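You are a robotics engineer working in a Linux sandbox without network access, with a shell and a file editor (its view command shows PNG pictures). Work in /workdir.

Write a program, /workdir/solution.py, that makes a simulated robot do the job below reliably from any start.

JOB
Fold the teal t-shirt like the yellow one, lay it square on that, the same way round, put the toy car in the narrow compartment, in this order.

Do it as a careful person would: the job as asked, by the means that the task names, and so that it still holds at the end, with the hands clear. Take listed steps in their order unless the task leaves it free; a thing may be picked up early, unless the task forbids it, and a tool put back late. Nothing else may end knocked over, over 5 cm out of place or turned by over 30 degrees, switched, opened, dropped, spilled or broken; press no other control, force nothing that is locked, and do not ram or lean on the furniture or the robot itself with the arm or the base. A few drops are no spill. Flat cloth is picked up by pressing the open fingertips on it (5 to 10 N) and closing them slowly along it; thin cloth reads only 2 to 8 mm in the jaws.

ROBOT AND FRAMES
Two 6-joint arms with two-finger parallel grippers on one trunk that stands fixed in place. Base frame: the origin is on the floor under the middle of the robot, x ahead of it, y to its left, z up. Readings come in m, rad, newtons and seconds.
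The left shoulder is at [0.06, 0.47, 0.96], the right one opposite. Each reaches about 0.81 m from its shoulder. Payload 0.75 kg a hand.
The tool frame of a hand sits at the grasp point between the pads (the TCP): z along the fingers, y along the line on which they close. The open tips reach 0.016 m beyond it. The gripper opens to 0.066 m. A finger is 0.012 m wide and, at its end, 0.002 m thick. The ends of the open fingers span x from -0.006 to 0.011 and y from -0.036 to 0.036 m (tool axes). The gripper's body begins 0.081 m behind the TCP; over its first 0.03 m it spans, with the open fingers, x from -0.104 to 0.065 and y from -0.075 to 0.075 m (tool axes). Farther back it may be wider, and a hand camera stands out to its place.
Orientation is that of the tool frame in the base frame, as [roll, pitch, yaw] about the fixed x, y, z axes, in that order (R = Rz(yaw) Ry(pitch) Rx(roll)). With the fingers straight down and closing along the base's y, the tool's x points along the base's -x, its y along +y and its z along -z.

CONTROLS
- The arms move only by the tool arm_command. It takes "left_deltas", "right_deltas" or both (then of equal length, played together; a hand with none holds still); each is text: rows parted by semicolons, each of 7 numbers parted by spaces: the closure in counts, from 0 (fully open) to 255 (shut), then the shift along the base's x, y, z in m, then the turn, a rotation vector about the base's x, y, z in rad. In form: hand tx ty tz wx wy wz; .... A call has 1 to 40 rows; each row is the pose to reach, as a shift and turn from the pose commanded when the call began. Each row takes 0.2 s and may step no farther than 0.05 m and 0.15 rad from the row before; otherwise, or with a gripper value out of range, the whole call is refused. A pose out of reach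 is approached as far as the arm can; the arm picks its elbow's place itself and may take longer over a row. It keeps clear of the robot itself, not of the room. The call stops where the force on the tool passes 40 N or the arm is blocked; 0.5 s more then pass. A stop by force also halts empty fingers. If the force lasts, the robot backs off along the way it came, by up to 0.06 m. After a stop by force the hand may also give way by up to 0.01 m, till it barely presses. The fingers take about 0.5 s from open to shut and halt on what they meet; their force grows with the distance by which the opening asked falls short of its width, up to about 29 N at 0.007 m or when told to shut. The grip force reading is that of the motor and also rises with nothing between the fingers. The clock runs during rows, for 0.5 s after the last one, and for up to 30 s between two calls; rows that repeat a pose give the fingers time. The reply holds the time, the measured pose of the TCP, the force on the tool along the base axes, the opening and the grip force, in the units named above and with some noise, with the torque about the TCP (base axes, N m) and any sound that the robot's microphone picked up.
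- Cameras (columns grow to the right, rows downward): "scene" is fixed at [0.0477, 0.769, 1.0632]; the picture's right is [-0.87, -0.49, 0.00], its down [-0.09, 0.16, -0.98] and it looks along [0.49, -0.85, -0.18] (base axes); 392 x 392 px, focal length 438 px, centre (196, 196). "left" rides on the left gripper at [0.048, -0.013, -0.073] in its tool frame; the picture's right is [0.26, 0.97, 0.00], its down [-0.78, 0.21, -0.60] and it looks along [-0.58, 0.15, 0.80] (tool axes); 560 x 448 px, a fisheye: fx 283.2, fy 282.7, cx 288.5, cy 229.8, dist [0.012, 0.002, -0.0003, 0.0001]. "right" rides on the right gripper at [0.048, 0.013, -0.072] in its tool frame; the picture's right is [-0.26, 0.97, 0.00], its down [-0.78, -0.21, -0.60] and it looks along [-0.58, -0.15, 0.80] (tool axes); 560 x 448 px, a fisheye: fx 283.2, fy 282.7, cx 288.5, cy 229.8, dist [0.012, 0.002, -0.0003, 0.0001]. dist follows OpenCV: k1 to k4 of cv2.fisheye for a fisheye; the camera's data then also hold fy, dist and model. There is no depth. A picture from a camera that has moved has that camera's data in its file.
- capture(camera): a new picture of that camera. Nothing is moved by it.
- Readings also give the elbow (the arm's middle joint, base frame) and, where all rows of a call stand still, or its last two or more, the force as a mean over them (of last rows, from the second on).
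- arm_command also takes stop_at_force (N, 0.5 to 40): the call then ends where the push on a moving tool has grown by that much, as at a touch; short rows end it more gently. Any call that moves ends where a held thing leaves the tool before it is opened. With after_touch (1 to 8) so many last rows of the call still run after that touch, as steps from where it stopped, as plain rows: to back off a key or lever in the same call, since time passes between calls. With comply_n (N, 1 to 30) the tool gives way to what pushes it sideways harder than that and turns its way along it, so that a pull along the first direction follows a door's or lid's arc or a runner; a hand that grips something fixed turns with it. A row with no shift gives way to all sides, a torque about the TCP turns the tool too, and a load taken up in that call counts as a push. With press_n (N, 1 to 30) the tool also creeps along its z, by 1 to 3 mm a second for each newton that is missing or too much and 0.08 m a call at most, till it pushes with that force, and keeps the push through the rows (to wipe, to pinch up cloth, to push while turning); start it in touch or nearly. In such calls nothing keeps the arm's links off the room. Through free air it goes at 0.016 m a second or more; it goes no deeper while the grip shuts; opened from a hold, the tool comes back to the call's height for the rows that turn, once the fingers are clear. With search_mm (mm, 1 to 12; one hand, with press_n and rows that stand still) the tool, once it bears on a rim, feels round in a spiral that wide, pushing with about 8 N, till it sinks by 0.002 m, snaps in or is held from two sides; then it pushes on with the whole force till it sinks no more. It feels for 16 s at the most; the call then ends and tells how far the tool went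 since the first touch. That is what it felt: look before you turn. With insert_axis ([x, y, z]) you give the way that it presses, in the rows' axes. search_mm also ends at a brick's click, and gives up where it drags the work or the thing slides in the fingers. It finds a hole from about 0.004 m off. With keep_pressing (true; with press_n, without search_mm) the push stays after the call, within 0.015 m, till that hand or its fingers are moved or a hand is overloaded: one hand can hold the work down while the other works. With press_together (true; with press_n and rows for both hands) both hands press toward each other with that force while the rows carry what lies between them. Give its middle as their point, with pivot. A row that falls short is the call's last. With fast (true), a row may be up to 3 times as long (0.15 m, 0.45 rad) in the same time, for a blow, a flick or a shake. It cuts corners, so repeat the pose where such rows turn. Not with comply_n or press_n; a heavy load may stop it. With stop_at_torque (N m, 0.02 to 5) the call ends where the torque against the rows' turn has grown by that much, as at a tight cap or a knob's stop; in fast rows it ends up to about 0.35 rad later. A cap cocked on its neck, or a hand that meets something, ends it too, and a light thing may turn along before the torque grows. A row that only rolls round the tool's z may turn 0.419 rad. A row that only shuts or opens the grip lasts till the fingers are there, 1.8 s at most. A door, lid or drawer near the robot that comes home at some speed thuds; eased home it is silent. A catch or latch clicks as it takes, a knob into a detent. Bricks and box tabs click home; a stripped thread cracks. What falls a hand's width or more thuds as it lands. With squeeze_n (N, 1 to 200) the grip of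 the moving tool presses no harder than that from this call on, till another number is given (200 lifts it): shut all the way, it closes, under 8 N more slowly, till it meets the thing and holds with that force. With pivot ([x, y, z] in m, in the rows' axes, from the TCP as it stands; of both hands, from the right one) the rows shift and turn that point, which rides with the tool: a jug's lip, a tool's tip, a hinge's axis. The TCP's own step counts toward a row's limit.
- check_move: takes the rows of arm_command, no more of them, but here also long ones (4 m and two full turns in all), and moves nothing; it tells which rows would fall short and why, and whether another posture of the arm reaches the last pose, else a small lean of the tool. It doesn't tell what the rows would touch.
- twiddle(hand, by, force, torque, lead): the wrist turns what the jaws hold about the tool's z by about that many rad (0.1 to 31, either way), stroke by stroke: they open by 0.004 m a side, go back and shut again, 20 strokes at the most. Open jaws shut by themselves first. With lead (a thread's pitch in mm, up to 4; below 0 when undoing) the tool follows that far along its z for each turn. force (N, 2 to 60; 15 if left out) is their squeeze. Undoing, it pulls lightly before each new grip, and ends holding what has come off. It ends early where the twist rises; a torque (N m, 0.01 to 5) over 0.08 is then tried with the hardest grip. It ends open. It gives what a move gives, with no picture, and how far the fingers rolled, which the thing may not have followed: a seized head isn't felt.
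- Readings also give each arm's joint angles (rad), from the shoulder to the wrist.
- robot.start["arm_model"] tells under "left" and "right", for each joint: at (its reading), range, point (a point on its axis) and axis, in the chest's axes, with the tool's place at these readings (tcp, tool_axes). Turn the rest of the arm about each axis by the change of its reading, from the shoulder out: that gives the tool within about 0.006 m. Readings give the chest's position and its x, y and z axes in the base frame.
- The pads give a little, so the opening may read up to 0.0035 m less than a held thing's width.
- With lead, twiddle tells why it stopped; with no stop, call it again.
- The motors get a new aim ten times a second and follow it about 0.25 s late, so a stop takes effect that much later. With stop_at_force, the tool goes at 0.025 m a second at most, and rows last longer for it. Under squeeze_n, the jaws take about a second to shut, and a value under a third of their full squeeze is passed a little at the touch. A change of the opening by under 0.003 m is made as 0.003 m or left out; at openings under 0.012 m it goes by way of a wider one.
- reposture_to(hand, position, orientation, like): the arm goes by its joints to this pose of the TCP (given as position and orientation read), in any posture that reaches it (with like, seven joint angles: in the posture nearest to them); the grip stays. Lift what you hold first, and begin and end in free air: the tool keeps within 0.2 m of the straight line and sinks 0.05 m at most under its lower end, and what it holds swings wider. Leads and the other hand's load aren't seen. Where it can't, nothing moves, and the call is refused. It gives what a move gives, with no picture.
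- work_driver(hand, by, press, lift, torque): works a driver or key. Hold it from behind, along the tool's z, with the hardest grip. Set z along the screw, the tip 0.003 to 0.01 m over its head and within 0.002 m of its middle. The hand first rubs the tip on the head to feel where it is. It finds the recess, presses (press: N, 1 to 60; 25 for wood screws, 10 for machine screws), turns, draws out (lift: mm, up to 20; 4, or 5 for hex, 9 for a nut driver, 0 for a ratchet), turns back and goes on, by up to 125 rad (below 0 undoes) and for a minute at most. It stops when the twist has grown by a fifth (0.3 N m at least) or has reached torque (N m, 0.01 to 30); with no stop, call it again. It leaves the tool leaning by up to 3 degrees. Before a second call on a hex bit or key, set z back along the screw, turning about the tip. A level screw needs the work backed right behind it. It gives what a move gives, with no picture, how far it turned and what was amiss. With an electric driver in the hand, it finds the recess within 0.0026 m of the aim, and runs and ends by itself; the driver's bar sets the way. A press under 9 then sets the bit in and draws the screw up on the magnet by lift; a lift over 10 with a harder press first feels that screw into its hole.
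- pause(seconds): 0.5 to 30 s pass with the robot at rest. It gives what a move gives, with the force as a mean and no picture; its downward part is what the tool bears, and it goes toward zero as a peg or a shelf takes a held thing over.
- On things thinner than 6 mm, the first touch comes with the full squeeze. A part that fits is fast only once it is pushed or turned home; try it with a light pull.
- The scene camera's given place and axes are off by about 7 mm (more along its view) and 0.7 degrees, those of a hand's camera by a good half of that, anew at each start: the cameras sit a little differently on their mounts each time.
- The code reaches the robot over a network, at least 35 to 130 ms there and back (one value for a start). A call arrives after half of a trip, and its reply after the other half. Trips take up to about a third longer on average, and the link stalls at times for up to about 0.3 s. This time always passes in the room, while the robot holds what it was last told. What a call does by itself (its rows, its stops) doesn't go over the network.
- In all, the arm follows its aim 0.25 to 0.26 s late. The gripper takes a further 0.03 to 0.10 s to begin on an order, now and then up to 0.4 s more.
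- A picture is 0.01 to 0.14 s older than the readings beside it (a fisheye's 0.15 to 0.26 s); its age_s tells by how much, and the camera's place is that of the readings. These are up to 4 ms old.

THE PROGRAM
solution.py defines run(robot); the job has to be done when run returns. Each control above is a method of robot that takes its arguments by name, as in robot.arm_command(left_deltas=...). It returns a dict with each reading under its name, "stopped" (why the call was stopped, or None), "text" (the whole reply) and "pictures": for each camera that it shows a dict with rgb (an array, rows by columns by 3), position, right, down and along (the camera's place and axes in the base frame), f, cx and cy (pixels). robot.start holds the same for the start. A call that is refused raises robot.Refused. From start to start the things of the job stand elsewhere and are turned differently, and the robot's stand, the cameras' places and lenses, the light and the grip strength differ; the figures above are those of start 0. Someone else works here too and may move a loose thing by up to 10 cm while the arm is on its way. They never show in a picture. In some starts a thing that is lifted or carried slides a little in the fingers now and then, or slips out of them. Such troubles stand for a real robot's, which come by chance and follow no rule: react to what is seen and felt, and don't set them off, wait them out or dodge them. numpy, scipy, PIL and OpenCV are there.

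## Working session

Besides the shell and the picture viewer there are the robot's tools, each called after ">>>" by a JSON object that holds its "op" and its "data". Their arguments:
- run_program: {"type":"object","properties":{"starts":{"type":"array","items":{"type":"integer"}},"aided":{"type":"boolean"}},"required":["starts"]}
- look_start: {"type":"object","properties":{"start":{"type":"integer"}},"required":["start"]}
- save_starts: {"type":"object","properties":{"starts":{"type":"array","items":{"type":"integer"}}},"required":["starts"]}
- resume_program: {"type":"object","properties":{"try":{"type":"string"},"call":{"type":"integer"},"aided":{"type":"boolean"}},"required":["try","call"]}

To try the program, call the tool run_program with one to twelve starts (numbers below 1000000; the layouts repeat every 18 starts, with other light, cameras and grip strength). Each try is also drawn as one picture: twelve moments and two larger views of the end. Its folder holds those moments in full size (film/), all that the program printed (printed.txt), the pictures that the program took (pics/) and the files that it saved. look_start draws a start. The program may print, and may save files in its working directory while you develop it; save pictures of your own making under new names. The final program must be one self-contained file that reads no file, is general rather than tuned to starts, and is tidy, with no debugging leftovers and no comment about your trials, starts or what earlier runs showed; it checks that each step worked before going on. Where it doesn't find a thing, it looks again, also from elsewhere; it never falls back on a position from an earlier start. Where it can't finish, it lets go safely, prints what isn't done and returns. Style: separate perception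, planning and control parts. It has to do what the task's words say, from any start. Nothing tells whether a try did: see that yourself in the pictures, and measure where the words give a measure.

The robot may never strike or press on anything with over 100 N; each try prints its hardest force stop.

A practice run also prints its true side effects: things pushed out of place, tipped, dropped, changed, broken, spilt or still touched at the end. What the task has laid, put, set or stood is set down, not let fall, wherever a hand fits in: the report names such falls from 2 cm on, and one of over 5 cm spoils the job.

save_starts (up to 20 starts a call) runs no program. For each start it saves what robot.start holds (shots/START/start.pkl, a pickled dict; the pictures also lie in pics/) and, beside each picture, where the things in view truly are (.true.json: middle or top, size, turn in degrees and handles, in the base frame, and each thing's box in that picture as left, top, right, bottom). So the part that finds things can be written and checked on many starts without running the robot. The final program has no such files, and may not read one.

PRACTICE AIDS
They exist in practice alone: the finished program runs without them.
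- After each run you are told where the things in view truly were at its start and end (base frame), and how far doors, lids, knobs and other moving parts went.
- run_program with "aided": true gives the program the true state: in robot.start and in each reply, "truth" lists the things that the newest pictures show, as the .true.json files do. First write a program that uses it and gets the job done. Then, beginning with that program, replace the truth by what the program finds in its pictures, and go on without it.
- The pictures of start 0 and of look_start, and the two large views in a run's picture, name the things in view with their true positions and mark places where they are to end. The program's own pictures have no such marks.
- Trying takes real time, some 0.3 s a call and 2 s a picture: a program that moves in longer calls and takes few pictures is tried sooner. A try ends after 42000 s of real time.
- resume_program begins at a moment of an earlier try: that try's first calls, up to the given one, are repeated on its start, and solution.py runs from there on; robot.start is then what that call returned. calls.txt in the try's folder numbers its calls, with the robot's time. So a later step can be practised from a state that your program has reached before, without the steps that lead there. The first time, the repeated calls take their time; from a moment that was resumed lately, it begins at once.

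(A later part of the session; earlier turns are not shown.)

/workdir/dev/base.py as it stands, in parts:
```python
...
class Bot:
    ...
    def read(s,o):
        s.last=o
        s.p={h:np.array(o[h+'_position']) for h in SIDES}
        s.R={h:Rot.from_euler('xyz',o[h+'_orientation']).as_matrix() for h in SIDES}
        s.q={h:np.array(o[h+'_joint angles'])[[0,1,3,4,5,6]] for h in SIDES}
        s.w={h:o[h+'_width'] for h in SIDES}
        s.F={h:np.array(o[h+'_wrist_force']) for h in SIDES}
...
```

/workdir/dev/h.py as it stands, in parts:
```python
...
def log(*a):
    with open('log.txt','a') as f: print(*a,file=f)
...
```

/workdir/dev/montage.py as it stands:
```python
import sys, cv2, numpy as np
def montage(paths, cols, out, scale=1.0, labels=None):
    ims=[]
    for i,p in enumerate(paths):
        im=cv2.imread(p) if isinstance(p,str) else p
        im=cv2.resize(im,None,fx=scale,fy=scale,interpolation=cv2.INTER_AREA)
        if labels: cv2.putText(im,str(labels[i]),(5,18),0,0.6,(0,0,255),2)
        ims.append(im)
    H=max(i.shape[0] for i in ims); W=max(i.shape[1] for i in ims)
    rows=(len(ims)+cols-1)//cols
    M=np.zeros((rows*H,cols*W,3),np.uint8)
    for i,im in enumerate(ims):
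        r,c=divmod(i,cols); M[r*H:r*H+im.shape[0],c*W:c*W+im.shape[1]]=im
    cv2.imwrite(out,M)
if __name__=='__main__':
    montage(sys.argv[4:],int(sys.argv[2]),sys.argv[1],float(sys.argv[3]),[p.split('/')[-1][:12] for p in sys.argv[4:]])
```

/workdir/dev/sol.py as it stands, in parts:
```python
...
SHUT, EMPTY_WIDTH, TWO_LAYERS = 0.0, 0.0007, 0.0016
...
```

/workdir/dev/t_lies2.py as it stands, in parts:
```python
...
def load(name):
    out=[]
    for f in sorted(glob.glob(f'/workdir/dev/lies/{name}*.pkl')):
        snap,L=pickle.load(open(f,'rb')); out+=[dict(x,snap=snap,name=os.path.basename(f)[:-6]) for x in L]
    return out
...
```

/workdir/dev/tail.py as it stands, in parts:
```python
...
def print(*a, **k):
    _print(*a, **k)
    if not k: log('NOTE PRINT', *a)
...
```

```bash
cd /workdir; cat src/a_geometry.py; cat dev/tail.py; cat dev/b59.sh; cat dev/build.sh
```

```text
"""Fold the teal t-shirt, lay it on the yellow one and put the toy car in the narrow compartment."""
import itertools
import re
from collections import namedtuple

import cv2
import numpy as np
from scipy import ndimage
from scipy.optimize import least_squares, minimize
from scipy.spatial import cKDTree
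from scipy.spatial.transform import Rotation

# =====================================================================================
# Geometry
# =====================================================================================

HANDS = ("left", "right")
TABLE_Z = 0.74
TIP = 0.016                     # the fingertips lie this far beyond the TCP
FULL_OPENING = 0.066
UP = np.array([0.0, 0.0, 1.0])
FINGERS_DOWN = np.diag([-1.0, 1.0, -1.0])
rad = np.radians

Pose = namedtuple("Pose", "tip R")      # the point between the fingertips and the tool's axes


class Failure(Exception):
    """A step that could not be done."""


def unit(v):
    v = np.asarray(v, float)
    return v / max(np.linalg.norm(v), 1e-12)


def rot(w):
    return cv2.Rodrigues(np.asarray(w, float).reshape(3, 1))[0]


def rotvec(R):
    return Rotation.from_matrix(R).as_rotvec()


def nearest_rotation(M):
    u, _, v = np.linalg.svd(M)
    return u @ v


def wrap(angle):
    return (angle + np.pi) % (2 * np.pi) - np.pi


def heading(v):
    return float(np.arctan2(v[1], v[0]))


def along(angle):
    return np.array([np.cos(angle), np.sin(angle)])


def perp(v):
    return np.array([-v[1], v[0]])


def dist(a, b):
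    return float(np.linalg.norm(np.asarray(a, float) - b))


def above(xy, height):
    return np.array([xy[0], xy[1], TABLE_Z + height])


def tool_axes(yaw, lean=0.0, toward=None):
    """Fingers down with the camera facing `yaw`, the tips then swung by `lean` to `toward`."""
    toward = yaw if toward is None else toward
    return rot(lean * np.array([np.sin(toward), -np.cos(toward), 0.0])) @ rot(UP * yaw) @ FINGERS_DOWN


def between(a, b, t):
    return Pose(a.tip + t * (b.tip - a.tip), rot(t * rotvec(b.R @ a.R.T)) @ a.R)


class Arm:
    """Kinematics of one arm, and the errors between its readings and its true pose."""

    LINK_MASSES = (0.8, 0.8, 0.9)

    def __init__(self, model, chest):
        real = [0, 1, 3, 4, 5, 6]
        self.q0 = np.array(model["at"])[real]
        self.limits = np.array(model["range"])[real]
        self.points = np.array(model["point"])[real] + chest
        self.axes = np.array([unit(a) for a in np.array(model["axis"])[real]])
        self.p0 = np.array(model["tcp"]) + chest
        self.R0 = nearest_rotation(np.array(model["tool_axes"]).T)
        self.shoulder = self.points[1]
        upper = self.points[2] - self.points[1]
        self.lengths = (np.linalg.norm(upper), dist(self.points[4], self.points[2]),
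                        dist(self.p0, self.points[4]))
        self.sign = np.sign(self.axes[0, 2])
        self.bend = np.arctan2(upper[:2] @ along(self.sign * self.q0[0]), upper[2]) - self.q0[1]
        self.limits[2, 0] = self.bend + 0.1
        self.errors = np.zeros(18)      # joint offsets, joint sags, camera turn, camera shift

    def frames(self, q):
        """Points on the joints' axes, these axes, and the TCP's place and axes."""
        R, t, points, axes = np.eye(3), np.zeros(3), [], []
        for point, axis, angle in zip(self.points, self.axes, q - self.q0):
            points.append(R @ point + t)
            axes.append(R @ axis)
            turn = rot(axis * angle)
            t, R = R @ (point - turn @ point) + t, R @ turn
        return np.array(points), np.array(axes), R @ self.p0 + t, R @ self.R0

    def forward(self, q):
        p, R = self.frames(q)[2:]
        return Pose(p + TIP * R[:, 2], R)

    def inverse(self, pose):
        """The joint angles for a pose; those of the stretched arm if it lies too far."""
        l1, l2, l3 = self.lengths
        z = pose.R[:, 2]
        wrist = pose.tip - (l3 + TIP) * z - self.shoulder
        swing, reach = heading(wrist), np.clip(np.linalg.norm(wrist), abs(l1 - l2) + 1e-6, l1 + l2 - 1e-6)
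        upper = (np.arctan2(np.hypot(*wrist[:2]), wrist[2])
                 - np.arccos((l1 ** 2 + reach ** 2 - l2 ** 2) / (2 * l1 * reach)))
        lower = upper + np.pi - np.arccos((l1 ** 2 + l2 ** 2 - reach ** 2) / (2 * l1 * l2))
        side = np.append(perp(along(swing)), 0.0)
        forearm = np.append(along(swing) * np.sin(lower), np.cos(lower))
        hinge = unit(np.cross(forearm, z))
        return np.array([
            self.sign * swing, upper - self.bend, lower - upper + self.bend,
            self.sign * np.arctan2(np.cross(side, hinge) @ forearm, side @ hinge),
            np.arccos(np.clip(forearm @ z, -1, 1)),
            self.sign * np.arctan2(np.cross(hinge, pose.R[:, 1]) @ z, hinge @ pose.R[:, 1])])

    def margin(self, pose):
        """The angle by which the nearest joint stays off its limit; below zero if out of reach."""
        q = self.inverse(pose)
        return float(min((q - self.limits[:, 0]).min(), (self.limits[:, 1] - q).min(), q[4] - 0.1))

    def gravity_torque(self, q):
        points, axes, _, R = self.frames(q)
        centres = [(points[1] + points[2]) / 2, (points[2] + points[4]) / 2, points[4] + 0.09 * R[:, 2]]
        torque = np.zeros(6)
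        for centre, mass, last in zip(centres, self.LINK_MASSES, (1, 2, 5)):
            moments = np.cross(centre - points[:last + 1], -9.81 * mass * UP)
            torque[:last + 1] += (moments * axes[:last + 1]).sum(1)
        return torque

    def joint_error(self, q):
        return self.errors[:6] + self.errors[6:12] * self.gravity_torque(q)

    def true_pose(self, read):
        q = self.inverse(read)
        return self.forward(q + self.joint_error(q))

    def bearing(self, point):
        return heading(np.asarray(point)[:2] - self.shoulder[:2])

    def radius(self, point):
        return np.linalg.norm(np.asarray(point)[..., :2] - self.shoulder[:2], axis=-1)


class Camera:
    """A picture with the place and the lens of its camera."""

    def __init__(self, picture):
        self.rgb = picture["rgb"]
        self.p = np.array(picture["position"], float)
        self.R = nearest_rotation(np.array([picture["right"], picture["down"], picture["along"]]).T)
        self.focal = np.array([picture["f"], picture.get("fy", picture["f"])])
        self.centre = np.array([picture["cx"], picture["cy"]])
        self.k = np.array(picture["dist"]) if "dist" in picture else None

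    def stretch(self, angle):
        a2 = angle * angle
        return 1 + a2 * (self.k[0] + a2 * (self.k[1] + a2 * (self.k[2] + a2 * self.k[3])))

    def project(self, points):
        local = (np.asarray(points, float) - self.p) @ self.R
        if self.k is None:
            return local[..., :2] / np.maximum(local[..., 2:], 1e-6) * self.focal + self.centre
        off_axis = np.hypot(local[..., 0], local[..., 1])
        angle = np.arctan2(off_axis, local[..., 2])
        scale = angle * self.stretch(angle) / np.maximum(off_axis, 1e-9)
        return local[..., :2] * scale[..., None] * self.focal + self.centre

    def own_rays(self, pixels):
        m = (np.asarray(pixels, float) - self.centre) / self.focal
        bent = np.maximum(np.linalg.norm(m, axis=-1), 1e-9)
        angle = np.arctan(bent)
        if self.k is not None:
            for _ in range(6):
                angle = bent / self.stretch(angle)
        return np.concatenate([m * (np.sin(angle) / bent)[..., None], np.cos(angle)[..., None]], -1)

    def rays(self, pixels):
        return self.own_rays(pixels) @ self.R.T

    def on_plane(self, pixels, z):
        d = self.rays(pixels)
        return self.p + d * ((z - self.p[2]) / d[..., 2])[..., None]


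# ===================================================================== DEV HARNESS (not part of the final program)
import os, glob, pickle, time, sys, traceback
np.set_printoptions(suppress=True, linewidth=200, precision=4)
_T0 = time.time(); _SHOTS = []; _SNAPS = []; _JOB = [None]
OPTS = dict(scene=False, stop=None, first=None)
def log(*a):
    with open('log.txt', 'a') as f: print(*a, file=f)
def note(*a): log('NOTE', *a)
_print = print
def print(*a, **k):
    _print(*a, **k)
    if not k: log('NOTE PRINT', *a)
def freeze(x):
    if isinstance(x, tuple) and hasattr(x, '_fields'): return ('NT', type(x).__name__, [freeze(v) for v in x])
    if isinstance(x, (Room, Plan)): return ('OB', type(x).__name__, freeze(vars(x)))
    if isinstance(x, dict): return {k: freeze(v) for k, v in x.items()}
    if isinstance(x, list): return [freeze(v) for v in x]
    return x
def thaw(x):
    if isinstance(x, tuple) and len(x) == 3 and isinstance(x[0], str) and x[0] == 'NT': return globals()[x[1]](*[thaw(v) for v in x[2]])
    if isinstance(x, tuple) and len(x) == 3 and isinstance(x[0], str) and x[0] == 'OB':
        o = object.__new__(globals()[x[1]]); vars(o).update(thaw(x[2])); return o
    if isinstance(x, dict): return {k: thaw(v) for k, v in x.items()}
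    if isinstance(x, list): return [thaw(v) for v in x]
    return x
class Proxy:
    def __init__(s, robot):
        s.r = robot; s.Refused = robot.Refused; s.start = dict(robot.start); s.n = 0; s.t = s.start['time_s']
        if 'arm_model' not in s.start:
            first = pickle.load(open('/workdir/shots/0/start.pkl', 'rb'))
            s.start['arm_model'] = first['arm_model']; s.start.setdefault('chest position', first['chest position'])
    def shot(s, camera, o):
        b = _JOB[0].hands
        _SHOTS.append(dict(side=camera, pic=o['pictures'][camera], truth=o.get('truth'), read={k: tuple(v) for k, v in b.read.items()}, w=dict(b.width),
                           errors=b.arms[camera].errors.copy() if camera in HANDS else None, t=s.t))
        T = [t for t in o.get('truth') or [] if t['name'].startswith('teal')]
        log(f'  shot {len(_SHOTS)-1} {camera}', *([T[0].get(k) for k in ('own_corners', 'neck', 'top_z')] if T else []))
    def scene(s):
        s.n += 1; s.shot('scene', s.r.capture(camera='scene'))
    def __getattr__(s, name):
        def call(**k):
            o = getattr(s.r, name)(**k); s.n += 1; s.t = o.get('time_s', s.t); s.last = o
            if name == 'capture': s.shot(k['camera'], o)
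            return o
        return call
def _flush(): pickle.dump(_SHOTS, open('log.pkl', 'wb'))
_play = Body.play
def _logged_play(b, paths, openings=None):
    try: _play(b, paths, openings)
    finally:
        o = getattr(b.robot, 'last', None)
        for h in paths if o and 'text' in o else ():
            P = b.pose(h)
            log(f"  #{b.robot.n} t={b.robot.t:.1f} ({time.time()-_T0:.0f}s) {sys._getframe(2).f_code.co_name.replace("_filmed_move","move")} {h} tip={P.tip.round(4)} e={((P.tip-b.aim[h].tip)*1000).round(1)} eR={np.degrees(rotvec(P.R@b.aim[h].R.T)).round(1)} w={b.width[h]} m={min(b.arms[h].margin(p) for p in paths[h]):.2f} F={o.get(h+'_wrist_force')}")
Body.play = _logged_play
_early = early_end
def early_end(reply):
    r = _early(reply)
    if r: note('STOP', reply['time_s'], r[:160])
    return r
def _noting(name, show):
    f = globals()[name]
    def g(*a, **k):
        r = f(*a, **k)
        try: note(name, show(r, *a))
        except Exception as e: note(name, 'show failed', e)
        return r
    globals()[name] = g
def _blk(b): return b and f'c={b.centre.round(3)} yaw={np.degrees(b.yaw):.0f} size={np.round(b.size,3)}'
_noting('find_shirt', lambda r, v, *a: r and f'n={len(v)} shot={len(_SHOTS)-1} {_blk(r.block(0.0))} star={r.star} whole={r.whole}')
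_noting('fit_pattern', lambda r, *a: f'{r.origin.round(3)} {np.degrees(r.angle):.0f} fit={r.fit:.2f}')
_noting('folded_edge', lambda r, *a: (r * 1000).round().astype(int))
_noting('hanging_ends', lambda r, v, h: (np.round(r, 3).tolist(), h.round(3)))
_noting('corner_to_lift', lambda r, *a: r and (r.place.round(3), round(np.degrees(r.sharpness))))
for _n in ('find_pile', 'find_box', 'find_car', 'find_compartment', 'box_for_laying', 'parking_place', 'handover_place'): _noting(_n, lambda r, *a: _blk(r))
_noting('packet_fault', lambda r, s, p, *a: f'{r} size={p.size.round(3)} star={p.local(s.star).round(3)} out={sticking_out(s,p):.3f} creases={creased_area(s,p)*1e6:.0f}')
_noting('calibrate', lambda r, *a: np.round(r, 4)); 
_set_opening = Body.set_opening
def _logged_set(b, hands, opening, rows=1):
    _set_opening(b, hands, opening, rows)
    if opening == SHUT: note('SHUT', {h: (b.width[h], b.pose(h).tip.round(3).tolist()) for h in hands})
Body.set_opening = _logged_set
_scoop = Hands.scoop
def _logged_scoop(b, *a, **k):
    try: return _scoop(b, *a, **k)
    finally: note('SCOOP', {h: (b.width[h], b.pose(h).tip.round(3).tolist()) for h in HANDS})
Hands.scoop = _logged_scoop
class Halt(Exception): pass
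def _staged(name):
    f = getattr(Job, name)
    def g(job):
        b = job.hands; _flush()
        state = dict(step=name, t=b.robot.t, job=freeze({k: v for k, v in vars(job).items() if k not in ('robot', 'hands', 'arms')}),
                     hands=freeze({k: v for k, v in vars(b).items() if k not in ('robot', 'arms')}), errors={h: b.arms[h].errors for h in HANDS},
                     model=b.robot.start['arm_model'], chest=b.robot.start['chest position'])
        _SNAPS.append(state); pickle.dump(_SNAPS, open('snaps.pkl', 'wb'))
        note(f'STEP {name} after call {b.robot.n} t={b.robot.t:.1f} real={time.time()-_T0:.0f}')
        if OPTS['stop'] and OPTS['stop'](name, [s['step'] for s in _SNAPS]): raise Halt()
        return f(job)
    g.__name__ = name; setattr(Job, name, g)
STEPS = [n for n in ('survey', 'spread', 'fetch', 'fold_side', 'fold_across', 'lay_on_pile', 'check_pile', 'stow_car', 'tidy_up') if hasattr(Job, n)]
def run(robot):
    global _T0; _T0 = time.time()
    for n in STEPS: _staged(n)
    note('CLOCK', time.strftime('%H:%M:%S'), os.cpu_count())
    robot = Proxy(robot); s = os.getcwd().split('start')[-1]; snap = None
    if robot.t > 0:
        for f in sorted(glob.glob(f'/workdir/runs/*_start{s}/snaps.pkl'))[::-1]:
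            for x in pickle.load(open(f, 'rb')):
                if snap is None and abs(x['t'] - robot.t) < 0.6 and all(dist(x['hands']['read'][h][2][0], robot.start[h + '_position']) < 0.02 for h in HANDS):
                    snap = x; note('resumed from', f, x['step'], x['t']); robot.start['arm_model'] = x['model']; robot.start['chest position'] = x['chest']
    job = _JOB[0] = Job(robot); step = 'survey'
    if snap:
        vars(job).update(thaw(snap['job'])); vars(job.hands).update(thaw(snap['hands'])); step = snap['step']
        for h in HANDS: job.arms[h].errors = snap['errors'][h]
    try:
        if OPTS.get('mid'): return OPTS['mid'](_restore(job, s))
        step = OPTS['first'] or step
        if step != 'tidy_up': job.work(getattr(job, step))
        job.work(job.tidy_up, 4)
        print('undone', job.undone)
    except Halt: print('halted')
    except Exception: print(traceback.format_exc()[-1500:])
    finally: _flush()
_move = Body.move
def _filmed_move(b, step=0.028, turn=0.1, opening=None, **ways):
    caller = sys._getframe(1).f_code.co_name
    cuts = OPTS['scene'] and len(ways) == 2 and OPTS['scene'].get(caller)
    if not cuts: return _move(b, step, turn, opening, **ways)
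    for lo, hi in zip([0] + cuts, cuts + [99]):
        _move(b, step, turn, opening, **{h: w[lo:hi] for h, w in ways.items()}); b.robot.scene()
Body.move = _filmed_move

def _restore(job, s):
    """Rebuild the state in the middle of a step from an earlier log."""
    b = job.hands; t = b.robot.t
    for f in sorted(glob.glob(f'/workdir/runs/*_start{s}/log.txt'))[::-1]:
        L = [m for m in (re.match(r'\s+#(\d+) t=(\S+) \S+ \S+ (left|right) tip=\[(.*?)\] e=\[(.*?)\] eR=\[(.*?)\] w=(\S+)', l) for l in open(f)) if m]
        if not any(abs(float(m[2]) - t) < 0.3 for m in L) or not os.path.exists(f.replace('log.txt', 'snaps.pkl')): continue
        snaps = pickle.load(open(f.replace('log.txt', 'snaps.pkl'), 'rb')); snap = [x for x in snaps if x['t'] <= t][-1:]
        if not snap: continue
        snap = snap[0]; later = [x for x in snaps if x['t'] > t][:1] or [snap]
        b.arms.update({h: Arm(snap['model'][h], np.array(snap['chest'])) for h in HANDS})
        vars(job).update(thaw(later[0]['job']))
        for h in HANDS: b.arms[h].errors = snap['errors'][h]
        last = {h: [m for m in L if m[3] == h and float(m[2]) < t + 0.3][-1] for h in HANDS}
        if any(dist(np.array(last[h][4].split(), float), b.pose(h).tip) > 0.004 for h in HANDS): continue
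        for h, m in last.items():
            P = b.pose(h); e, eR = (np.array(m[k].split(), float) for k in (5, 6))
            b.aim[h] = Pose(P.tip - e / 1000, Rotation.from_rotvec(-rad(eR)).as_matrix() @ P.R)
            b.lag[h] = np.zeros(6); b.sent[h] = b.commands(h, [b.aim[h]])[0][0]
            b.holding[h] = float(m[7]) < 0.015; b.opening[h] = SHUT if b.holding[h] else float(m[7])
        b.adrift = False; note('restored from', f, t); return job
    raise RuntimeError('no log')
def _variant():
    q = open('/workdir/dev/queue.txt').read().split(); open('/workdir/dev/queue.txt', 'w').write(' '.join(q[1:])); note('VARIANT', q[0]); return q[0]

_noting('free_approach', lambda r, *a: round(np.degrees(r)))
_noting('open_sleeves', lambda r, *a: [c.place.round(3) for c in r])
_DROP = dict(armed=None, done=False)
def practise_drop(plan, hands, leg):
    """Open a hand part-way through a planned move, once, to get a crumpled shirt to practise on."""
    f = globals()[plan]
    def g(*a, **k):
        if not _DROP['done']: _DROP['armed'] = (hands, leg)
        return f(*a, **k)
    globals()[plan] = g
    inner = Body.move
    def _filmed_move(b, step=0.028, turn=0.1, opening=None, **ways):
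        if not _DROP['armed']: return inner(b, step, turn, opening, **ways)
        _DROP.update(armed=None, done=True)
        inner(b, step, turn, opening, **{h: w[:leg] for h, w in ways.items()})
        b.set_opening(hands, 0.03); note('DROP', plan, hands, leg)
        b.move(**{h: backed(b.aim[h], 0.03 * (b.arms[h].margin(backed(b.aim[h], 0.03)) > 0.05)) for h in hands})
        raise Failure('a hand was opened for practice')
    Body.move = _filmed_move
def halt_at_side_fold():
    f = globals()['sleeve_pinch']
    def g(*a, **k):
        if _DROP['done']: raise Halt()
        return f(*a, **k)
    globals()['sleeve_pinch'] = g
START = int(os.getcwd().split('start')[-1]) if 'start' in os.getcwd() else -1
./build.sh dev "
F={87:('hoisting',['left'],2),88:('diagonal_lay',['left'],1),89:('diagonal_lay',['right'],1),90:('curtain_lay',['left'],2),91:('curtain_lay',['right'],2),92:('side_fold',['left'],2),93:('side_fold',['right'],2),94:('collar_flip',['left'],2),95:('collar_flip',['right'],3),96:('carrying',['left'],2),97:('curtain_lay',['left'],6),98:('diagonal_lay',['left'],3)}[START]
practise_drop(*F)
OPTS['stop']=lambda name,hist: time.time()-_T0>(5400 if name=='spread' else 6600)
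"
#!/bin/bash
# build.sh            -> the clean program;  build.sh dev ['python lines'] -> with the harness
cd /workdir
python3 - "$@" <<'PY'
import glob,sys
s="\n\n".join(open(f).read() for f in sorted(glob.glob('/workdir/src/*.py')))
open('/workdir/dev/sol.py','w').write(s)
if len(sys.argv)>1: s+=open('/workdir/dev/tail.py').read()+"\n"+"\n".join(sys.argv[2:])+"\n"
compile(s,'solution','exec')
if len(sys.argv)<2 or sys.argv[1]!='none': open('/workdir/solution.py','w').write(s)
PY
```

```bash
cd /workdir/dev; cat pick.py | head -60; grep -n "shot 6[0-9]\|shot 5[89]\|find_car\|STOP\|PRINT" ../runs/059_start95/log.txt | sed -n 1,60p | cut -c1-200
```

```text
"""python3 dev/pick.py cols N  RUN_startS:id:t[cx,cy,half,z] | RUN:id:c[x0,y0,size] | RUN:id:r"""
from tv import *
N=int(sys.argv[2]); ims=[]; lab=[]; C={}
for s in sys.argv[3:]:
    run,i,k=s.split(':'); p=runpath(run)
    if p not in C: C[p]=pickle.load(open(p+'/log.pkl','rb'))
    if int(i)>=len(C[p]): continue
    r=C[p][int(i)]; a=eval(k[1:] or '0')
    if k[0]=='t': im=topview(r,grid(a[0]-a[2],a[0]+a[2],a[1]-a[2],a[1]+a[2],2*a[2]/N,a[3]))
    else:
        a=a or ([0,0,392] if r['side']=='scene' else [56,0,448]); im=cv2.resize(bgr(r['pic']['rgb'])[a[1]:a[1]+a[2],a[0]:a[0]+a[2]],(N,N),interpolation=cv2.INTER_CUBIC)
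    ims.append(im[:N,:N]); lab.append(f'{run}:{i}')
montage(ims,int(sys.argv[1]),'/workdir/dev/t.png',1,lab)
37:NOTE find_car c=[ 0.295 -0.197] yaw=95 size=[0.074 0.041]
52:NOTE find_car c=[ 0.295 -0.192] yaw=94 size=[0.074 0.041]
172:NOTE PRINT Trouble in fold_across: a hand was opened for practice
204:NOTE STOP 279.0 right hand out of reach, approached as far as the arm can: row 1 (row 1: the arm can't take that pose from this posture; short by 0.003 m and 0.035 rad)
207:NOTE STOP 287.9 right hand out of reach, approached as far as the arm can: row 3 (row 3: joint 6 at its end (1 is at the shoulder); short by 0.012 m and 0.0 rad)
232:NOTE find_car c=[ 0.295 -0.191] yaw=94 size=[0.074 0.041]
236:NOTE find_car c=[ 0.294 -0.196] yaw=94 size=[0.074 0.041]
248:NOTE find_car c=[0.301 0.016] yaw=120 size=[0.074 0.041]
325:  shot 58 left [[0.555, -0.125, 0.791], [0.584, -0.142, 0.786], [0.561, -0.106, 0.798], [0.548, -0.045, 0.792]] [0.65, -0.136, 0.786] 0.844
326:NOTE find_car c=[0.301 0.016] yaw=119 size=[0.074 0.041]
328:  shot 59 left [[0.555, -0.125, 0.791], [0.584, -0.142, 0.786], [0.561, -0.106, 0.798], [0.548, -0.045, 0.792]] [0.65, -0.136, 0.786] 0.844
329:NOTE find_car c=[0.298 0.018] yaw=120 size=[0.074 0.041]
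334:NOTE STOP 459.5 stopped in row 11 (left hand): the held thing left the tool; the commanded pose is now the measured one
336:NOTE PRINT Trouble in stow_car: the left hand lost its hold
344:  shot 60 right [[0.555, -0.125, 0.791], [0.584, -0.142, 0.786], [0.561, -0.106, 0.798], [0.548, -0.045, 0.792]] [0.65, -0.136, 0.786] 0.844
346:  shot 61 right [[0.555, -0.125, 0.791], [0.584, -0.142, 0.786], [0.561, -0.106, 0.798], [0.548, -0.045, 0.792]] [0.65, -0.136, 0.786] 0.844
350:  shot 62 left [[0.555, -0.125, 0.791], [0.584, -0.142, 0.786], [0.561, -0.106, 0.798], [0.548, -0.045, 0.792]] [0.65, -0.136, 0.786] 0.844
351:NOTE find_car None
352:NOTE find_car None
353:NOTE find_car None
355:  shot 63 left [[0.555, -0.125, 0.791], [0.584, -0.142, 0.786], [0.561, -0.106, 0.798], [0.548, -0.045, 0.792]] [0.65, -0.136, 0.786] 0.844
356:NOTE find_car None
357:NOTE find_car None
358:NOTE find_car None
361:  shot 64 right [[0.555, -0.125, 0.791], [0.584, -0.142, 0.786], [0.561, -0.106, 0.798], [0.548, -0.045, 0.792]] [0.65, -0.136, 0.786] 0.844
362:NOTE find_car c=[ 0.36  -0.013] yaw=92 size=[0.074 0.041]
364:  shot 65 right [[0.555, -0.125, 0.791], [0.584, -0.142, 0.786], [0.561, -0.106, 0.798], [0.548, -0.045, 0.792]] [0.65, -0.136, 0.786] 0.844
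365:NOTE find_car None
366:NOTE find_car None
367:NOTE find_car None
368:NOTE PRINT Trouble in stow_car: the car is no longer where it was
376:  shot 66 right [[0.555, -0.125, 0.791], [0.584, -0.142, 0.786], [0.561, -0.106, 0.798], [0.548, -0.045, 0.792]] [0.65, -0.136, 0.786] 0.844
378:  shot 67 right [[0.555, -0.125, 0.791], [0.584, -0.142, 0.786], [0.561, -0.106, 0.798], [0.548, -0.045, 0.792]] [0.65, -0.136, 0.786] 0.844
382:  shot 68 left [[0.555, -0.125, 0.791], [0.584, -0.142, 0.786], [0.561, -0.106, 0.798], [0.548, -0.045, 0.792]] [0.65, -0.136, 0.786] 0.844
383:NOTE find_car None
384:NOTE find_car None
385:NOTE find_car None
387:  shot 69 left [[0.555, -0.125, 0.791], [0.584, -0.142, 0.786], [0.561, -0.106, 0.798], [0.548, -0.045, 0.792]] [0.65, -0.136, 0.786] 0.844
388:NOTE find_car None
389:NOTE find_car None
390:NOTE find_car None
394:NOTE find_car c=[ 0.359 -0.014] yaw=93 size=[0.074 0.041]
397:NOTE find_car None
398:NOTE find_car None
399:NOTE find_car None
400:NOTE PRINT Trouble in stow_car: the car is no longer where it was
415:NOTE find_car None
416:NOTE find_car None
417:NOTE find_car None
420:NOTE find_car None
421:NOTE find_car None
422:NOTE find_car None
426:NOTE find_car None
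427:NOTE find_car None
428:NOTE find_car None
431:NOTE find_car None
432:NOTE find_car None
433:NOTE find_car None
436:NOTE find_car None
437:NOTE find_car None
```

```bash
cd /workdir/dev; sed -n 326,343p ../runs/059_start95/log.txt | cut -c1-220; python3 pick.py 3 520 059_start95:58:r 059_start95:59:r 059_start95:62:r 059_start95:63:r 059_start95:64:r 059_start95:65:r
```

```text
NOTE find_car c=[0.301 0.016] yaw=119 size=[0.074 0.041]
  #266 t=451.0 (1920s) carry_car left tip=[0.2995 0.0162 0.8582] e=[-2.   0.3 -6.8] eR=[0.7 0.5 0.2] w=0.0659 m=0.46 F=[10.3, -19.1, -1.9]
  shot 59 left [[0.555, -0.125, 0.791], [0.584, -0.142, 0.786], [0.561, -0.106, 0.798], [0.548, -0.045, 0.792]] [0.65, -0.136, 0.786] 0.844
NOTE find_car c=[0.298 0.018] yaw=120 size=[0.074 0.041]
  #269 t=453.6 (1922s) move left tip=[0.2948 0.0183 0.7983] e=[-3.   0.4 -1.7] eR=[0.2 0.4 0.3] w=0.056 m=0.51 F=[1.7, -1.5, 4.6]
  #270 t=454.9 (1923s) move left tip=[0.3002 0.0197 0.755 ] e=[-0.6  2.2 -1.7] eR=[0.5 0.5 0.3] w=0.056 m=0.43 F=[-3.6, 4.4, 4.1]
  #271 t=456.6 (1925s) _logged_set left tip=[0.3012 0.0187 0.7541] e=[ 0.4  1.2 -2.6] eR=[0.2 0.2 0.3] w=0.04 m=0.43 F=[1.1, 1.6, 7.1]
NOTE SHUT {'left': (0.04, [0.301, 0.019, 0.754])}
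NOTE STOP 459.5 stopped in row 11 (left hand): the held thing left the tool; the commanded pose is now the measured one
  #272 t=459.5 (1927s) move left tip=[ 0.3518 -0.0181  0.8243] e=[0. 0. 0.] eR=[0. 0. 0.] w=0.0 m=0.21 F=[10.9, -17.8, -3.2]
NOTE PRINT Trouble in stow_car: the left hand lost its hold
  #273 t=460.6 (1928s) _logged_set left tip=[ 0.3514 -0.0175  0.8226] e=[-0.4  0.6 -1.7] eR=[ 0.2  0.1 -0. ] w=0.04 m=0.40 F=[11.6, -17.2, -2.3]
  #273 t=460.6 (1928s) _logged_set right tip=[ 0.3009 -0.2481  0.9945] e=[ 0.8  1.8 -5.5] eR=[-0.5  0.6 -0.2] w=0.0397 m=0.79 F=[-0.6, -0.3, -2.3]
  #274 t=462.1 (1929s) move left tip=[ 0.3551 -0.0257  0.9448] e=[ 3.3 -7.6 20.5] eR=[-2.1 -0.9  0.2] w=0.04 m=0.43 F=[0.9, -0.5, -5.9]
  #274 t=462.1 (1929s) move right tip=[ 0.3015 -0.2477  1.0942] e=[ 1.4  2.2 -5.8] eR=[-0.5  0.8 -0.2] w=0.0397 m=0.46 F=[-8.2, -7.4, -8.7]
NOTE STEP stow_car after call 276 t=464.9 real=1930
  #277 t=466.3 (1931s) make_room_for left tip=[0.3309 0.4178 1.0479] e=[ 0.8 -2.2 -2.1] eR=[0.2 0.6 0.1] w=0.0659 m=0.56 F=[10.3, -3.3, 6.1]
  #278 t=468.1 (1932s) views_of right tip=[ 0.4366 -0.1103  1.0776] e=[ 0.3 -1.2 -2.7] eR=[-0.4  0.  -0.2] w=0.0658 m=0.40 F=[-16.2, -16.2, -12.7]
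```

View /workdir/dev/t.png

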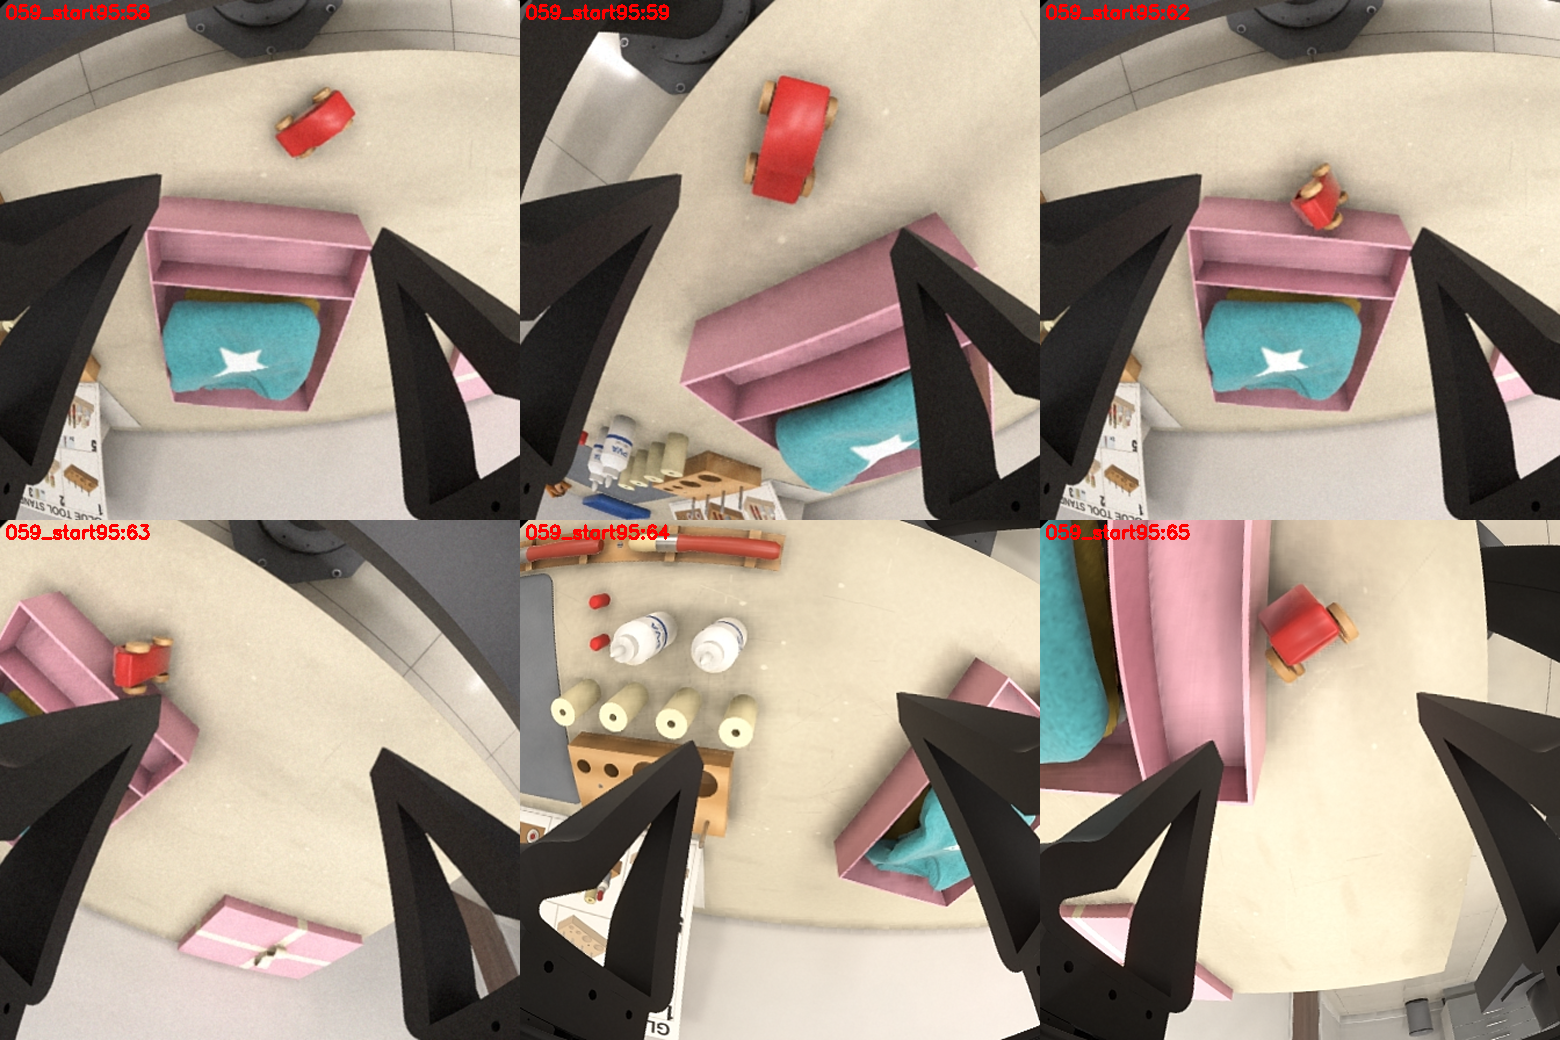

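```bash
cd /workdir/dev; cat h.py | head -40; cat > t_car.py <<'E'
import glob,re,pickle,numpy as np,os
for d in sorted(glob.glob('/workdir/runs/0[45]*_start*')):
    if not os.path.exists(d+'/log.txt'): continue
    L=open(d+'/log.txt').read().splitlines(); S=None
    for i,l in enumerate(L):
        if ' carry_car ' in l:
            blk=L[i:i+14]
            sh=[x for x in blk if x.startswith('  shot')]; su=[x for x in blk if 'NOTE SHUT' in x]
            if not sh or not su: continue
            n=int(sh[0].split()[1])
            if S is None: S=pickle.load(open(d+'/log.pkl','rb'))
            if n>=len(S): continue
            T=[t for t in S[n]['truth'] or [] if 'car' in t['name'].split()]
            g=eval(su[0][10:]); h=list(g)[0]; w,p=g[h]
            if not T: print(d[-12:],h,w,p); continue
            t=T[0]; c=np.array(t.get('middle') or t.get('top')); a=np.radians(t.get('turn_deg',t.get('turn',0)))
            e=np.array(p[:2])-c[:2]
            print(d[-12:],h,w,p,'along %.1f across %.1f'%(1000*e@[np.cos(a),np.sin(a)],1000*e@[-np.sin(a),np.cos(a)]), 'SLIP' if any('left the tool' in x for x in blk) else '')
E
python3 - <<'E'
import pickle
S=pickle.load(open('/workdir/runs/059_start95/log.pkl','rb'))
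for n in (59,65): print([t for t in S[n]['truth'] if 'car' in t['name']])
E
```

```text
import sys,os,glob,pickle,time
sys.path.insert(0,'/workdir/dev')
for _f in sorted(glob.glob(os.environ.get('SRC','/workdir/src')+'/*.py')): exec(compile(open(_f).read(),_f,'exec'),globals())
np.set_printoptions(suppress=True,linewidth=200,precision=4)
from montage import montage
d=np.radians
MODEL=pickle.load(open('/workdir/shots/0/start.pkl','rb'))['arm_model']
T0=time.time(); STATES={}; SHOTS=[]
def log(*a):
    with open('log.txt','a') as f: print(*a,file=f)
def key(reply): return (round(reply['time_s'],1),)+tuple(np.round(reply['left_position'],2))+tuple(np.round(reply['right_position'],2))
def trace(b,paths):
    o=b.reply
    for h in paths:
        P=b.pose(h)
        log(f"  t={o['time_s']:.1f} ({time.time()-T0:.0f}s) {h} tip={P.tip.round(4)} e={((P.tip-b.aim[h].tip)*1000).round(1)} eR={np.degrees(rotvec(P.R@b.aim[h].R.T)).round(1)} w={b.width[h]} gf={b.grip_force[h]} F={o[h+'_wrist_force']}",(o['stopped'] or '')[:90], 'SHORT '+o['text'][o['text'].find('short')-60:][:200] if 'short' in o['text'] else '')
    STATES[o['time_s']]=dict(sent=dict(b.sent),aim=dict(b.aim),lag=dict(b.lag),opening=dict(b.opening),read=dict(b.read))
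    pickle.dump({t:{k:{h:tuple(v) if isinstance(v,tuple) else v for h,v in x.items()} for k,x in s.items()} for t,s in STATES.items()},open('states.pkl','wb'))
def startno(): return int(os.getcwd().split('start')[-1])
def body(robot,cal=True):
    b=Body(robot,robot.start.get('arm_model') or MODEL); s=startno()
    if cal:
        f=f'/workdir/cal/{s}.pkl'
        X=pickle.load(open(f if os.path.exists(f) else f'/workdir/runs/004_start{s}/cal.pkl','rb'))[0]
        for h in HANDS: b.arms[h].errors=X[h]; b.restart(h)
    t=robot.start['time_s']
    if t>0:
        for f in sorted(glob.glob(f'/workdir/runs/*_start{s}/states.pkl'))[::-1]:
            S=pickle.load(open(f,'rb')); ts=[x for x in S if x<=t+0.15]
            if ts and t-max(ts)<4 and all(dist(S[max(ts)]['read'][h][0],b.read[h].tip)<0.003 for h in HANDS):
                x=S[max(ts)]; b.lag=x['lag']; b.opening=x['opening']; b.sent={h:Pose(*x['sent'][h]) for h in HANDS}; b.aim={h:Pose(*x['aim'][h]) for h in HANDS}; log('state from',f,max(ts)); break
        for h in HANDS: b.holding[h]=b.opening[h]==SHUT and b.width[h]>0.001
    return b
def shot(b,h,settle=True):
    if settle and h!='scene': b.take(b.robot.pause(seconds=0.5))
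    o=b.robot.capture(camera=h); pic=o['pictures'][h]
    rec=dict(side=h,pic=pic,truth=o.get('truth'),read={k:tuple(v) for k,v in b.read.items()},w=dict(b.width),errors=b.arms[h].errors.copy() if h in HANDS else None)
    SHOTS.append(rec); pickle.dump(SHOTS,open('log.pkl','wb'))
    for t in o.get('truth') or []:
        if t['name'].startswith('teal'): log('  shot',len(SHOTS)-1,h,'truth',t.get('own_corners'),t.get('neck'),t.get('lies_open'),t.get('top_z'))
[{'name': 'toy car', 'centre': [0.298, 0.012, 0.759], 'size': [0.074, 0.041, 0.038], 'yaw': -60.0, 'tilt': 0, 'foot_top_z': [0.74, 0.778]}]
[{'name': 'toy car', 'centre': [0.358, -0.034, 0.776], 'size': [0.074, 0.041, 0.038], 'yaw': 94.0, 'tilt': 103, 'foot_top_z': [0.735, 0.818]}]
```

```bash
cd /workdir/dev; sed -i "s/c=np.array(t.get('middle') or t.get('top')); a=np.radians(t.get('turn_deg',t.get('turn',0)))/c=np.array(t['centre']); a=np.radians(t['yaw'])/; s/if 'car' in t\['name'\].split()/if t['name']=='toy car'/" t_car.py; python3 t_car.py; cat ../runs/059_start95/printed.txt | tail -5; ls ../runs/059_start95
```

```text
Trouble in stow_car: the car is no longer where it was
Trouble in stow_car: the car is no longer where it was
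Trouble in stow_car: the car is no longer where it was
Trouble in stow_car: the car is no longer where it was
undone ['put the car in the compartment']
calls.txt
film
film.png
log.pkl
log.txt
pics
printed.txt
snaps.pkl
solution.pyTraceback (most recent call last):
  File "/workdir/dev/t_car.py", line 11, in <module>
    if S is None: S=pickle.load(open(d+'/log.pkl','rb'))
                                ~~~~^^^^^^^^^^^^^^^^^^^
FileNotFoundError: [Errno 2] No such file or directory: '/workdir/runs/049_start16/log.pkl'
```

```bash
cd /workdir/dev; sed -i "s#if not os.path.exists(d+'/log.txt'): continue#if not os.path.exists(d+'/log.pkl'): continue#" t_car.py; python3 t_car.py; grep -h -A6 " carry_car " ../runs/0[45]*/log.txt | grep "NOTE SHUT" | awk '{print $3,$4}' | sort | uniq -c; df -h /workdir | tail -1
```

```text
s/052_start6 right 0.0269 [0.305, -0.356, 0.754] along -1.7 across -3.2 
/053_start39 right 0.0398 [0.377, -0.198, 0.753] along -4.5 across 4.1 
/053_start39 right 0.027 [0.35, -0.081, 0.754] along 2.0 across 0.1 
/053_start40 right 0.0399 [0.386, -0.156, 0.754] along -3.3 across -1.5 
/053_start43 right 0.0269 [0.394, -0.286, 0.754] along -4.0 across -0.8 
/053_start45 right 0.04 [0.352, -0.352, 0.754] along 5.0 across 1.2 
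/055_start56 right 0.027 [0.418, -0.149, 0.756] along 5.1 across -2.9 
/055_start56 right 0.027 [0.342, -0.072, 0.754] along 5.0 across 2.0 
/055_start60 right 0.0269 [0.308, -0.359, 0.753] along 1.0 across 0.1 
/055_start60 right 0.0 [0.296, -0.465, 0.754] along 5.9 across 1.4 
/055_start60 right 0.0269 [0.282, -0.523, 0.755] along 4.8 across 3.3 
/055_start61 right 0.027 [0.392, -0.288, 0.752] along -5.2 across -2.7 
/055_start61 right 0.0399 [0.337, 0.011, 0.753] along -3.0 across 5.0 
/055_start63 right 0.0269 [0.35, -0.349, 0.753] along 3.1 across -1.9 
/055_start63 right 0.0269 [0.348, -0.455, 0.755] along 0.7 across 2.7 
/055_start64 right 0.027 [0.397, -0.315, 0.753] along -5.2 across 1.5 
/055_start64 right 0.0269 [0.376, -0.009, 0.753] along -7.0 across -1.1 
/055_start65 right 0.0398 [0.443, -0.38, 0.754] along 4.5 across -2.4 SLIP
/055_start65 right 0.0268 [0.438, -0.401, 0.754] along -0.2 across -3.0 
/055_start65 right 0.0398 [0.443, -0.425, 0.753] along 3.1 across -1.9 
/055_start67 right 0.0269 [0.443, -0.268, 0.754] along 1.6 across 4.2 
/055_start67 right 0.0269 [0.461, -0.412, 0.753] along -4.0 across -1.0 
/055_start68 right 0.0269 [0.345, -0.363, 0.752] along 2.5 across -5.3 
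/055_start68 right 0.0269 [0.288, -0.094, 0.753] along 1.5 across 6.2 
/055_start69 right 0.027 [0.338, -0.164, 0.752] along 1.0 across 1.7 
/055_start69 right 0.0398 [0.311, -0.089, 0.755] along 2.7 across 0.7 
/055_start70 right 0.0269 [0.397, -0.312, 0.754] along -2.7 across 3.2 
/055_start70 right 0.0269 [0.286, -0.307, 0.754] along 0.0 across 2.0 
/055_start70 left 0.0269 [0.299, 0.071, 0.753] along 3.0 across 0.9 
/055_start71 right 0.0268 [0.377, -0.349, 0.754] along 2.8 across -4.2 
/055_start71 right 0.0398 [0.348, -0.478, 0.754] along 4.4 across 0.5 
/056_start83 right 0.027 [0.441, -0.375, 0.753] along -0.9 across -2.9 
/056_start85 right 0.0268 [0.444, -0.27, 0.754] along -0.3 across 3.0 
/056_start86 right 0.0399 [0.35, -0.368, 0.754] along 9.4 across -3.9 
/056_start86 right 0.0399 [0.292, -0.092, 0.755] along 3.8 across 7.1 
/059_start88 right 0.0271 [0.396, -0.314, 0.753] along -4.9 across 3.2 
/059_start88 right 0.0271 [0.293, -0.31, 0.754] along -6.3 across 0.9 
/059_start88 left 0.0271 [0.299, 0.067, 0.753] along 2.0 across 1.0 
/059_start89 right 0.0268 [0.378, -0.348, 0.752] along 1.9 across -2.1 
/059_start89 right 0.0268 [0.348, -0.493, 0.753] along 2.0 across 4.0 
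/059_start90 right 0.0269 [0.472, -0.253, 0.754] along 1.3 across 2.7 
/059_start90 right 0.0269 [0.378, -0.019, 0.753] along 1.0 across 5.0 
/059_start93 right 0.0266 [0.377, -0.197, 0.755] along -3.9 across 3.3 
/059_start93 right 0.04 [0.332, -0.072, 0.754] along -3.1 across -5.1 
/059_start95 right 0.027 [0.29, -0.197, 0.753] along 0.5 across -6.1 
/059_start95 left 0.04 [0.301, 0.019, 0.754] along -4.6 across 6.1 SLIP
/059_start96 right 0.04 [0.306, -0.361, 0.753] along 3.2 across -1.7 
/059_start96 right 0.027 [0.295, -0.455, 0.754] along 2.9 across 4.1 
/059_start98 right 0.0268 [0.41, -0.228, 0.753] along 3.4 across -1.1 
/059_start98 right 0.0268 [0.465, -0.409, 0.752] along 2.0 across 1.0 
      2 {'left': (0.0268,
      1 {'left': (0.0269,
      1 {'left': (0.027,
      1 {'left': (0.0271,
      1 {'left': (0.0397,
      1 {'left': (0.0398,
      1 {'left': (0.04,
      4 {'right': (0.0,
      3 {'right': (0.0266,
      2 {'right': (0.0267,
     12 {'right': (0.0268,
     23 {'right': (0.0269,
     11 {'right': (0.027,
      4 {'right': (0.0271,
      1 {'right': (0.0397,
      9 {'right': (0.0398,
      4 {'right': (0.0399,
      5 {'right': (0.04,
/dev/vda        252G  7.5G   74G  10% /
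```

```bash
cd /workdir/runs; for f in $(grep -l "left the tool" 0[2-5]*/log.txt); do echo "== $f"; grep -B1 -A1 "left the tool" $f | cut -c1-170 | head -8; done 2>/dev/null | tail -120
```

```text
== 047_start3/log.txt
NOTE SHUT {'right': (0.0009, [0.466, -0.035, 0.745])}
NOTE STOP 174.3 stopped in row 5 (right hand): the held thing left the tool; the commanded pose is now the measured one
  #95 t=174.3 (785s) fold_side left tip=[0.5427 0.2154 0.7808] e=[0. 0. 0.] eR=[0. 0. 0.] w=0.0024 m=0.22 F=[-8.6, 3.4, -1.0]
== 048_start3/log.txt
NOTE SHUT {'right': (0.0267, [0.377, -0.197, 0.754])}
NOTE STOP 69.2 stopped in row 5 (right hand): the held thing left the tool; the commanded pose is now the measured one
  #44 t=69.2 (109s) move right tip=[ 0.3775 -0.1972  0.8812] e=[0. 0. 0.] eR=[0. 0. 0.] w=0.0 m=0.73 F=[-3.1, -2.4, -0.9]
--
NOTE SHUT {'right': (0.0267, [0.397, -0.258, 0.753])}
NOTE STOP 87.8 stopped in row 5 (right hand): the held thing left the tool; the commanded pose is now the measured one
  #58 t=87.8 (137s) move right tip=[ 0.3968 -0.2556  0.8817] e=[0. 0. 0.] eR=[0. 0. 0.] w=0.0 m=0.71 F=[-2.2, -0.9, -0.2]
== 052_start21/log.txt
  #158 t=288.5 (2315s) move right tip=[ 0.4277 -0.1653  0.7536] e=[-1.6 -1.9 -2.5] eR=[-0.2  0.5 -0.4] w=0.056 m=0.52 F=[2.0, 3.5, 4.4]
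NOTE STOP 290.3 stopped in row 3 (right hand): the held thing left the tool; the commanded pose is now the measured one
  #160 t=291.1 (2320s) _logged_set right tip=[ 0.4302 -0.1624  0.7551] e=[ 0.9  1.  -1. ] eR=[ 0.1 -0.  -0.3] w=0.0269 m=0.52 F=[-2.6, -2.9, -7.2]
== 052_start28/log.txt
NOTE SHUT {'right': (0.0032, [0.536, -0.056, 0.744])}
NOTE STOP 190.5 stopped in row 4 (left hand): the held thing left the tool; the commanded pose is now the measured one
  #111 t=194.3 (1715s) move left tip=[0.3993 0.2116 0.7798] e=[ 5.4 -1.8 15.7] eR=[-1.2  0.2 -0.9] w=0.0007 m=0.20 F=[2.3, 0.7, 4.8]
== 055_start58/log.txt
NOTE SHUT {'left': (0.0025, [0.608, 0.21, 0.744])}
NOTE STOP 119.2 stopped in row 26 (left hand): the held thing left the tool; the commanded pose is now the measured one
  #63 t=119.2 (719s) move left tip=[0.7837 0.2928 1.0918] e=[0. 0. 0.] eR=[0. 0. 0.] w=0.0 m=0.19 F=[-16.0, 4.3, -7.2]
--
NOTE SHUT {'left': (0.0069, [0.536, 0.171, 0.74])}
NOTE STOP 3837.5 stopped in row 8 (left hand): the held thing left the tool; the commanded pose is now the measured one
  #2384 t=3837.5 (15606s) move left tip=[0.5217 0.1597 0.9136] e=[0. 0. 0.] eR=[0. 0. 0.] w=0.0 m=0.25 F=[-10.7, 8.1, -4.7]
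== 055_start65/log.txt
NOTE SHUT {'right': (0.0398, [0.443, -0.38, 0.754])}
NOTE STOP 256.3 stopped in row 4 (right hand): the held thing left the tool; the commanded pose is now the measured one
  #132 t=256.3 (1501s) move right tip=[ 0.4423 -0.4247  0.7669] e=[0. 0. 0.] eR=[0. 0. 0.] w=0.0268 m=0.65 F=[1.1, 0.1, 0.5]
== 059_start94/log.txt
NOTE SHUT {'left': (0.0034, [0.53, 0.28, 0.743])}
NOTE STOP 612.8 stopped in row 4 (left hand): the held thing left the tool; the commanded pose is now the measured one
  #343 t=612.8 (3459s) move left tip=[0.5242 0.2788 0.7961] e=[0. 0. 0.] eR=[0. 0. 0.] w=0.0 m=0.21 F=[4.8, -1.7, 4.5]
== 059_start95/log.txt
NOTE SHUT {'left': (0.04, [0.301, 0.019, 0.754])}
NOTE STOP 459.5 stopped in row 11 (left hand): the held thing left the tool; the commanded pose is now the measured one
  #272 t=459.5 (1927s) move left tip=[ 0.3518 -0.0181  0.8243] e=[0. 0. 0.] eR=[0. 0. 0.] w=0.0 m=0.21 F=[10.9, -17.8, -3.2]
```

```bash
cd /workdir/runs; ls -d 04[5-9]_* 05*_* | sed 's/_start/ /' | awk '{a[$1]=a[$1]" "$2} END{for(k in a) print k, a[k]}' | sort; grep -l "lost its hold" 05*/log.txt
```

```text
045  0
046  0
047  0 3
048  0 3
049  11 16
050  11 16
051  1 10 17 5
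052  13 18 19 2 21 23 28 6
053  36 37 38 39 40 41 43 44 45 46 48 51
054  43
055  56 58 60 61 63 64 65 67 68 69 70 71
056  72 73 74 76 77 78 79 80 81 83 85 86
057  78
058  78
059  87 88 89 90 91 92 93 94 95 96 97 98
055_start58/log.txt
055_start65/log.txt
056_start72/log.txt
056_start73/log.txt
056_start76/log.txt
056_start81/log.txt
056_start83/log.txt
056_start85/log.txt
059_start88/log.txt
059_start91/log.txt
059_start92/log.txt
059_start94/log.txt
059_start95/log.txt
```

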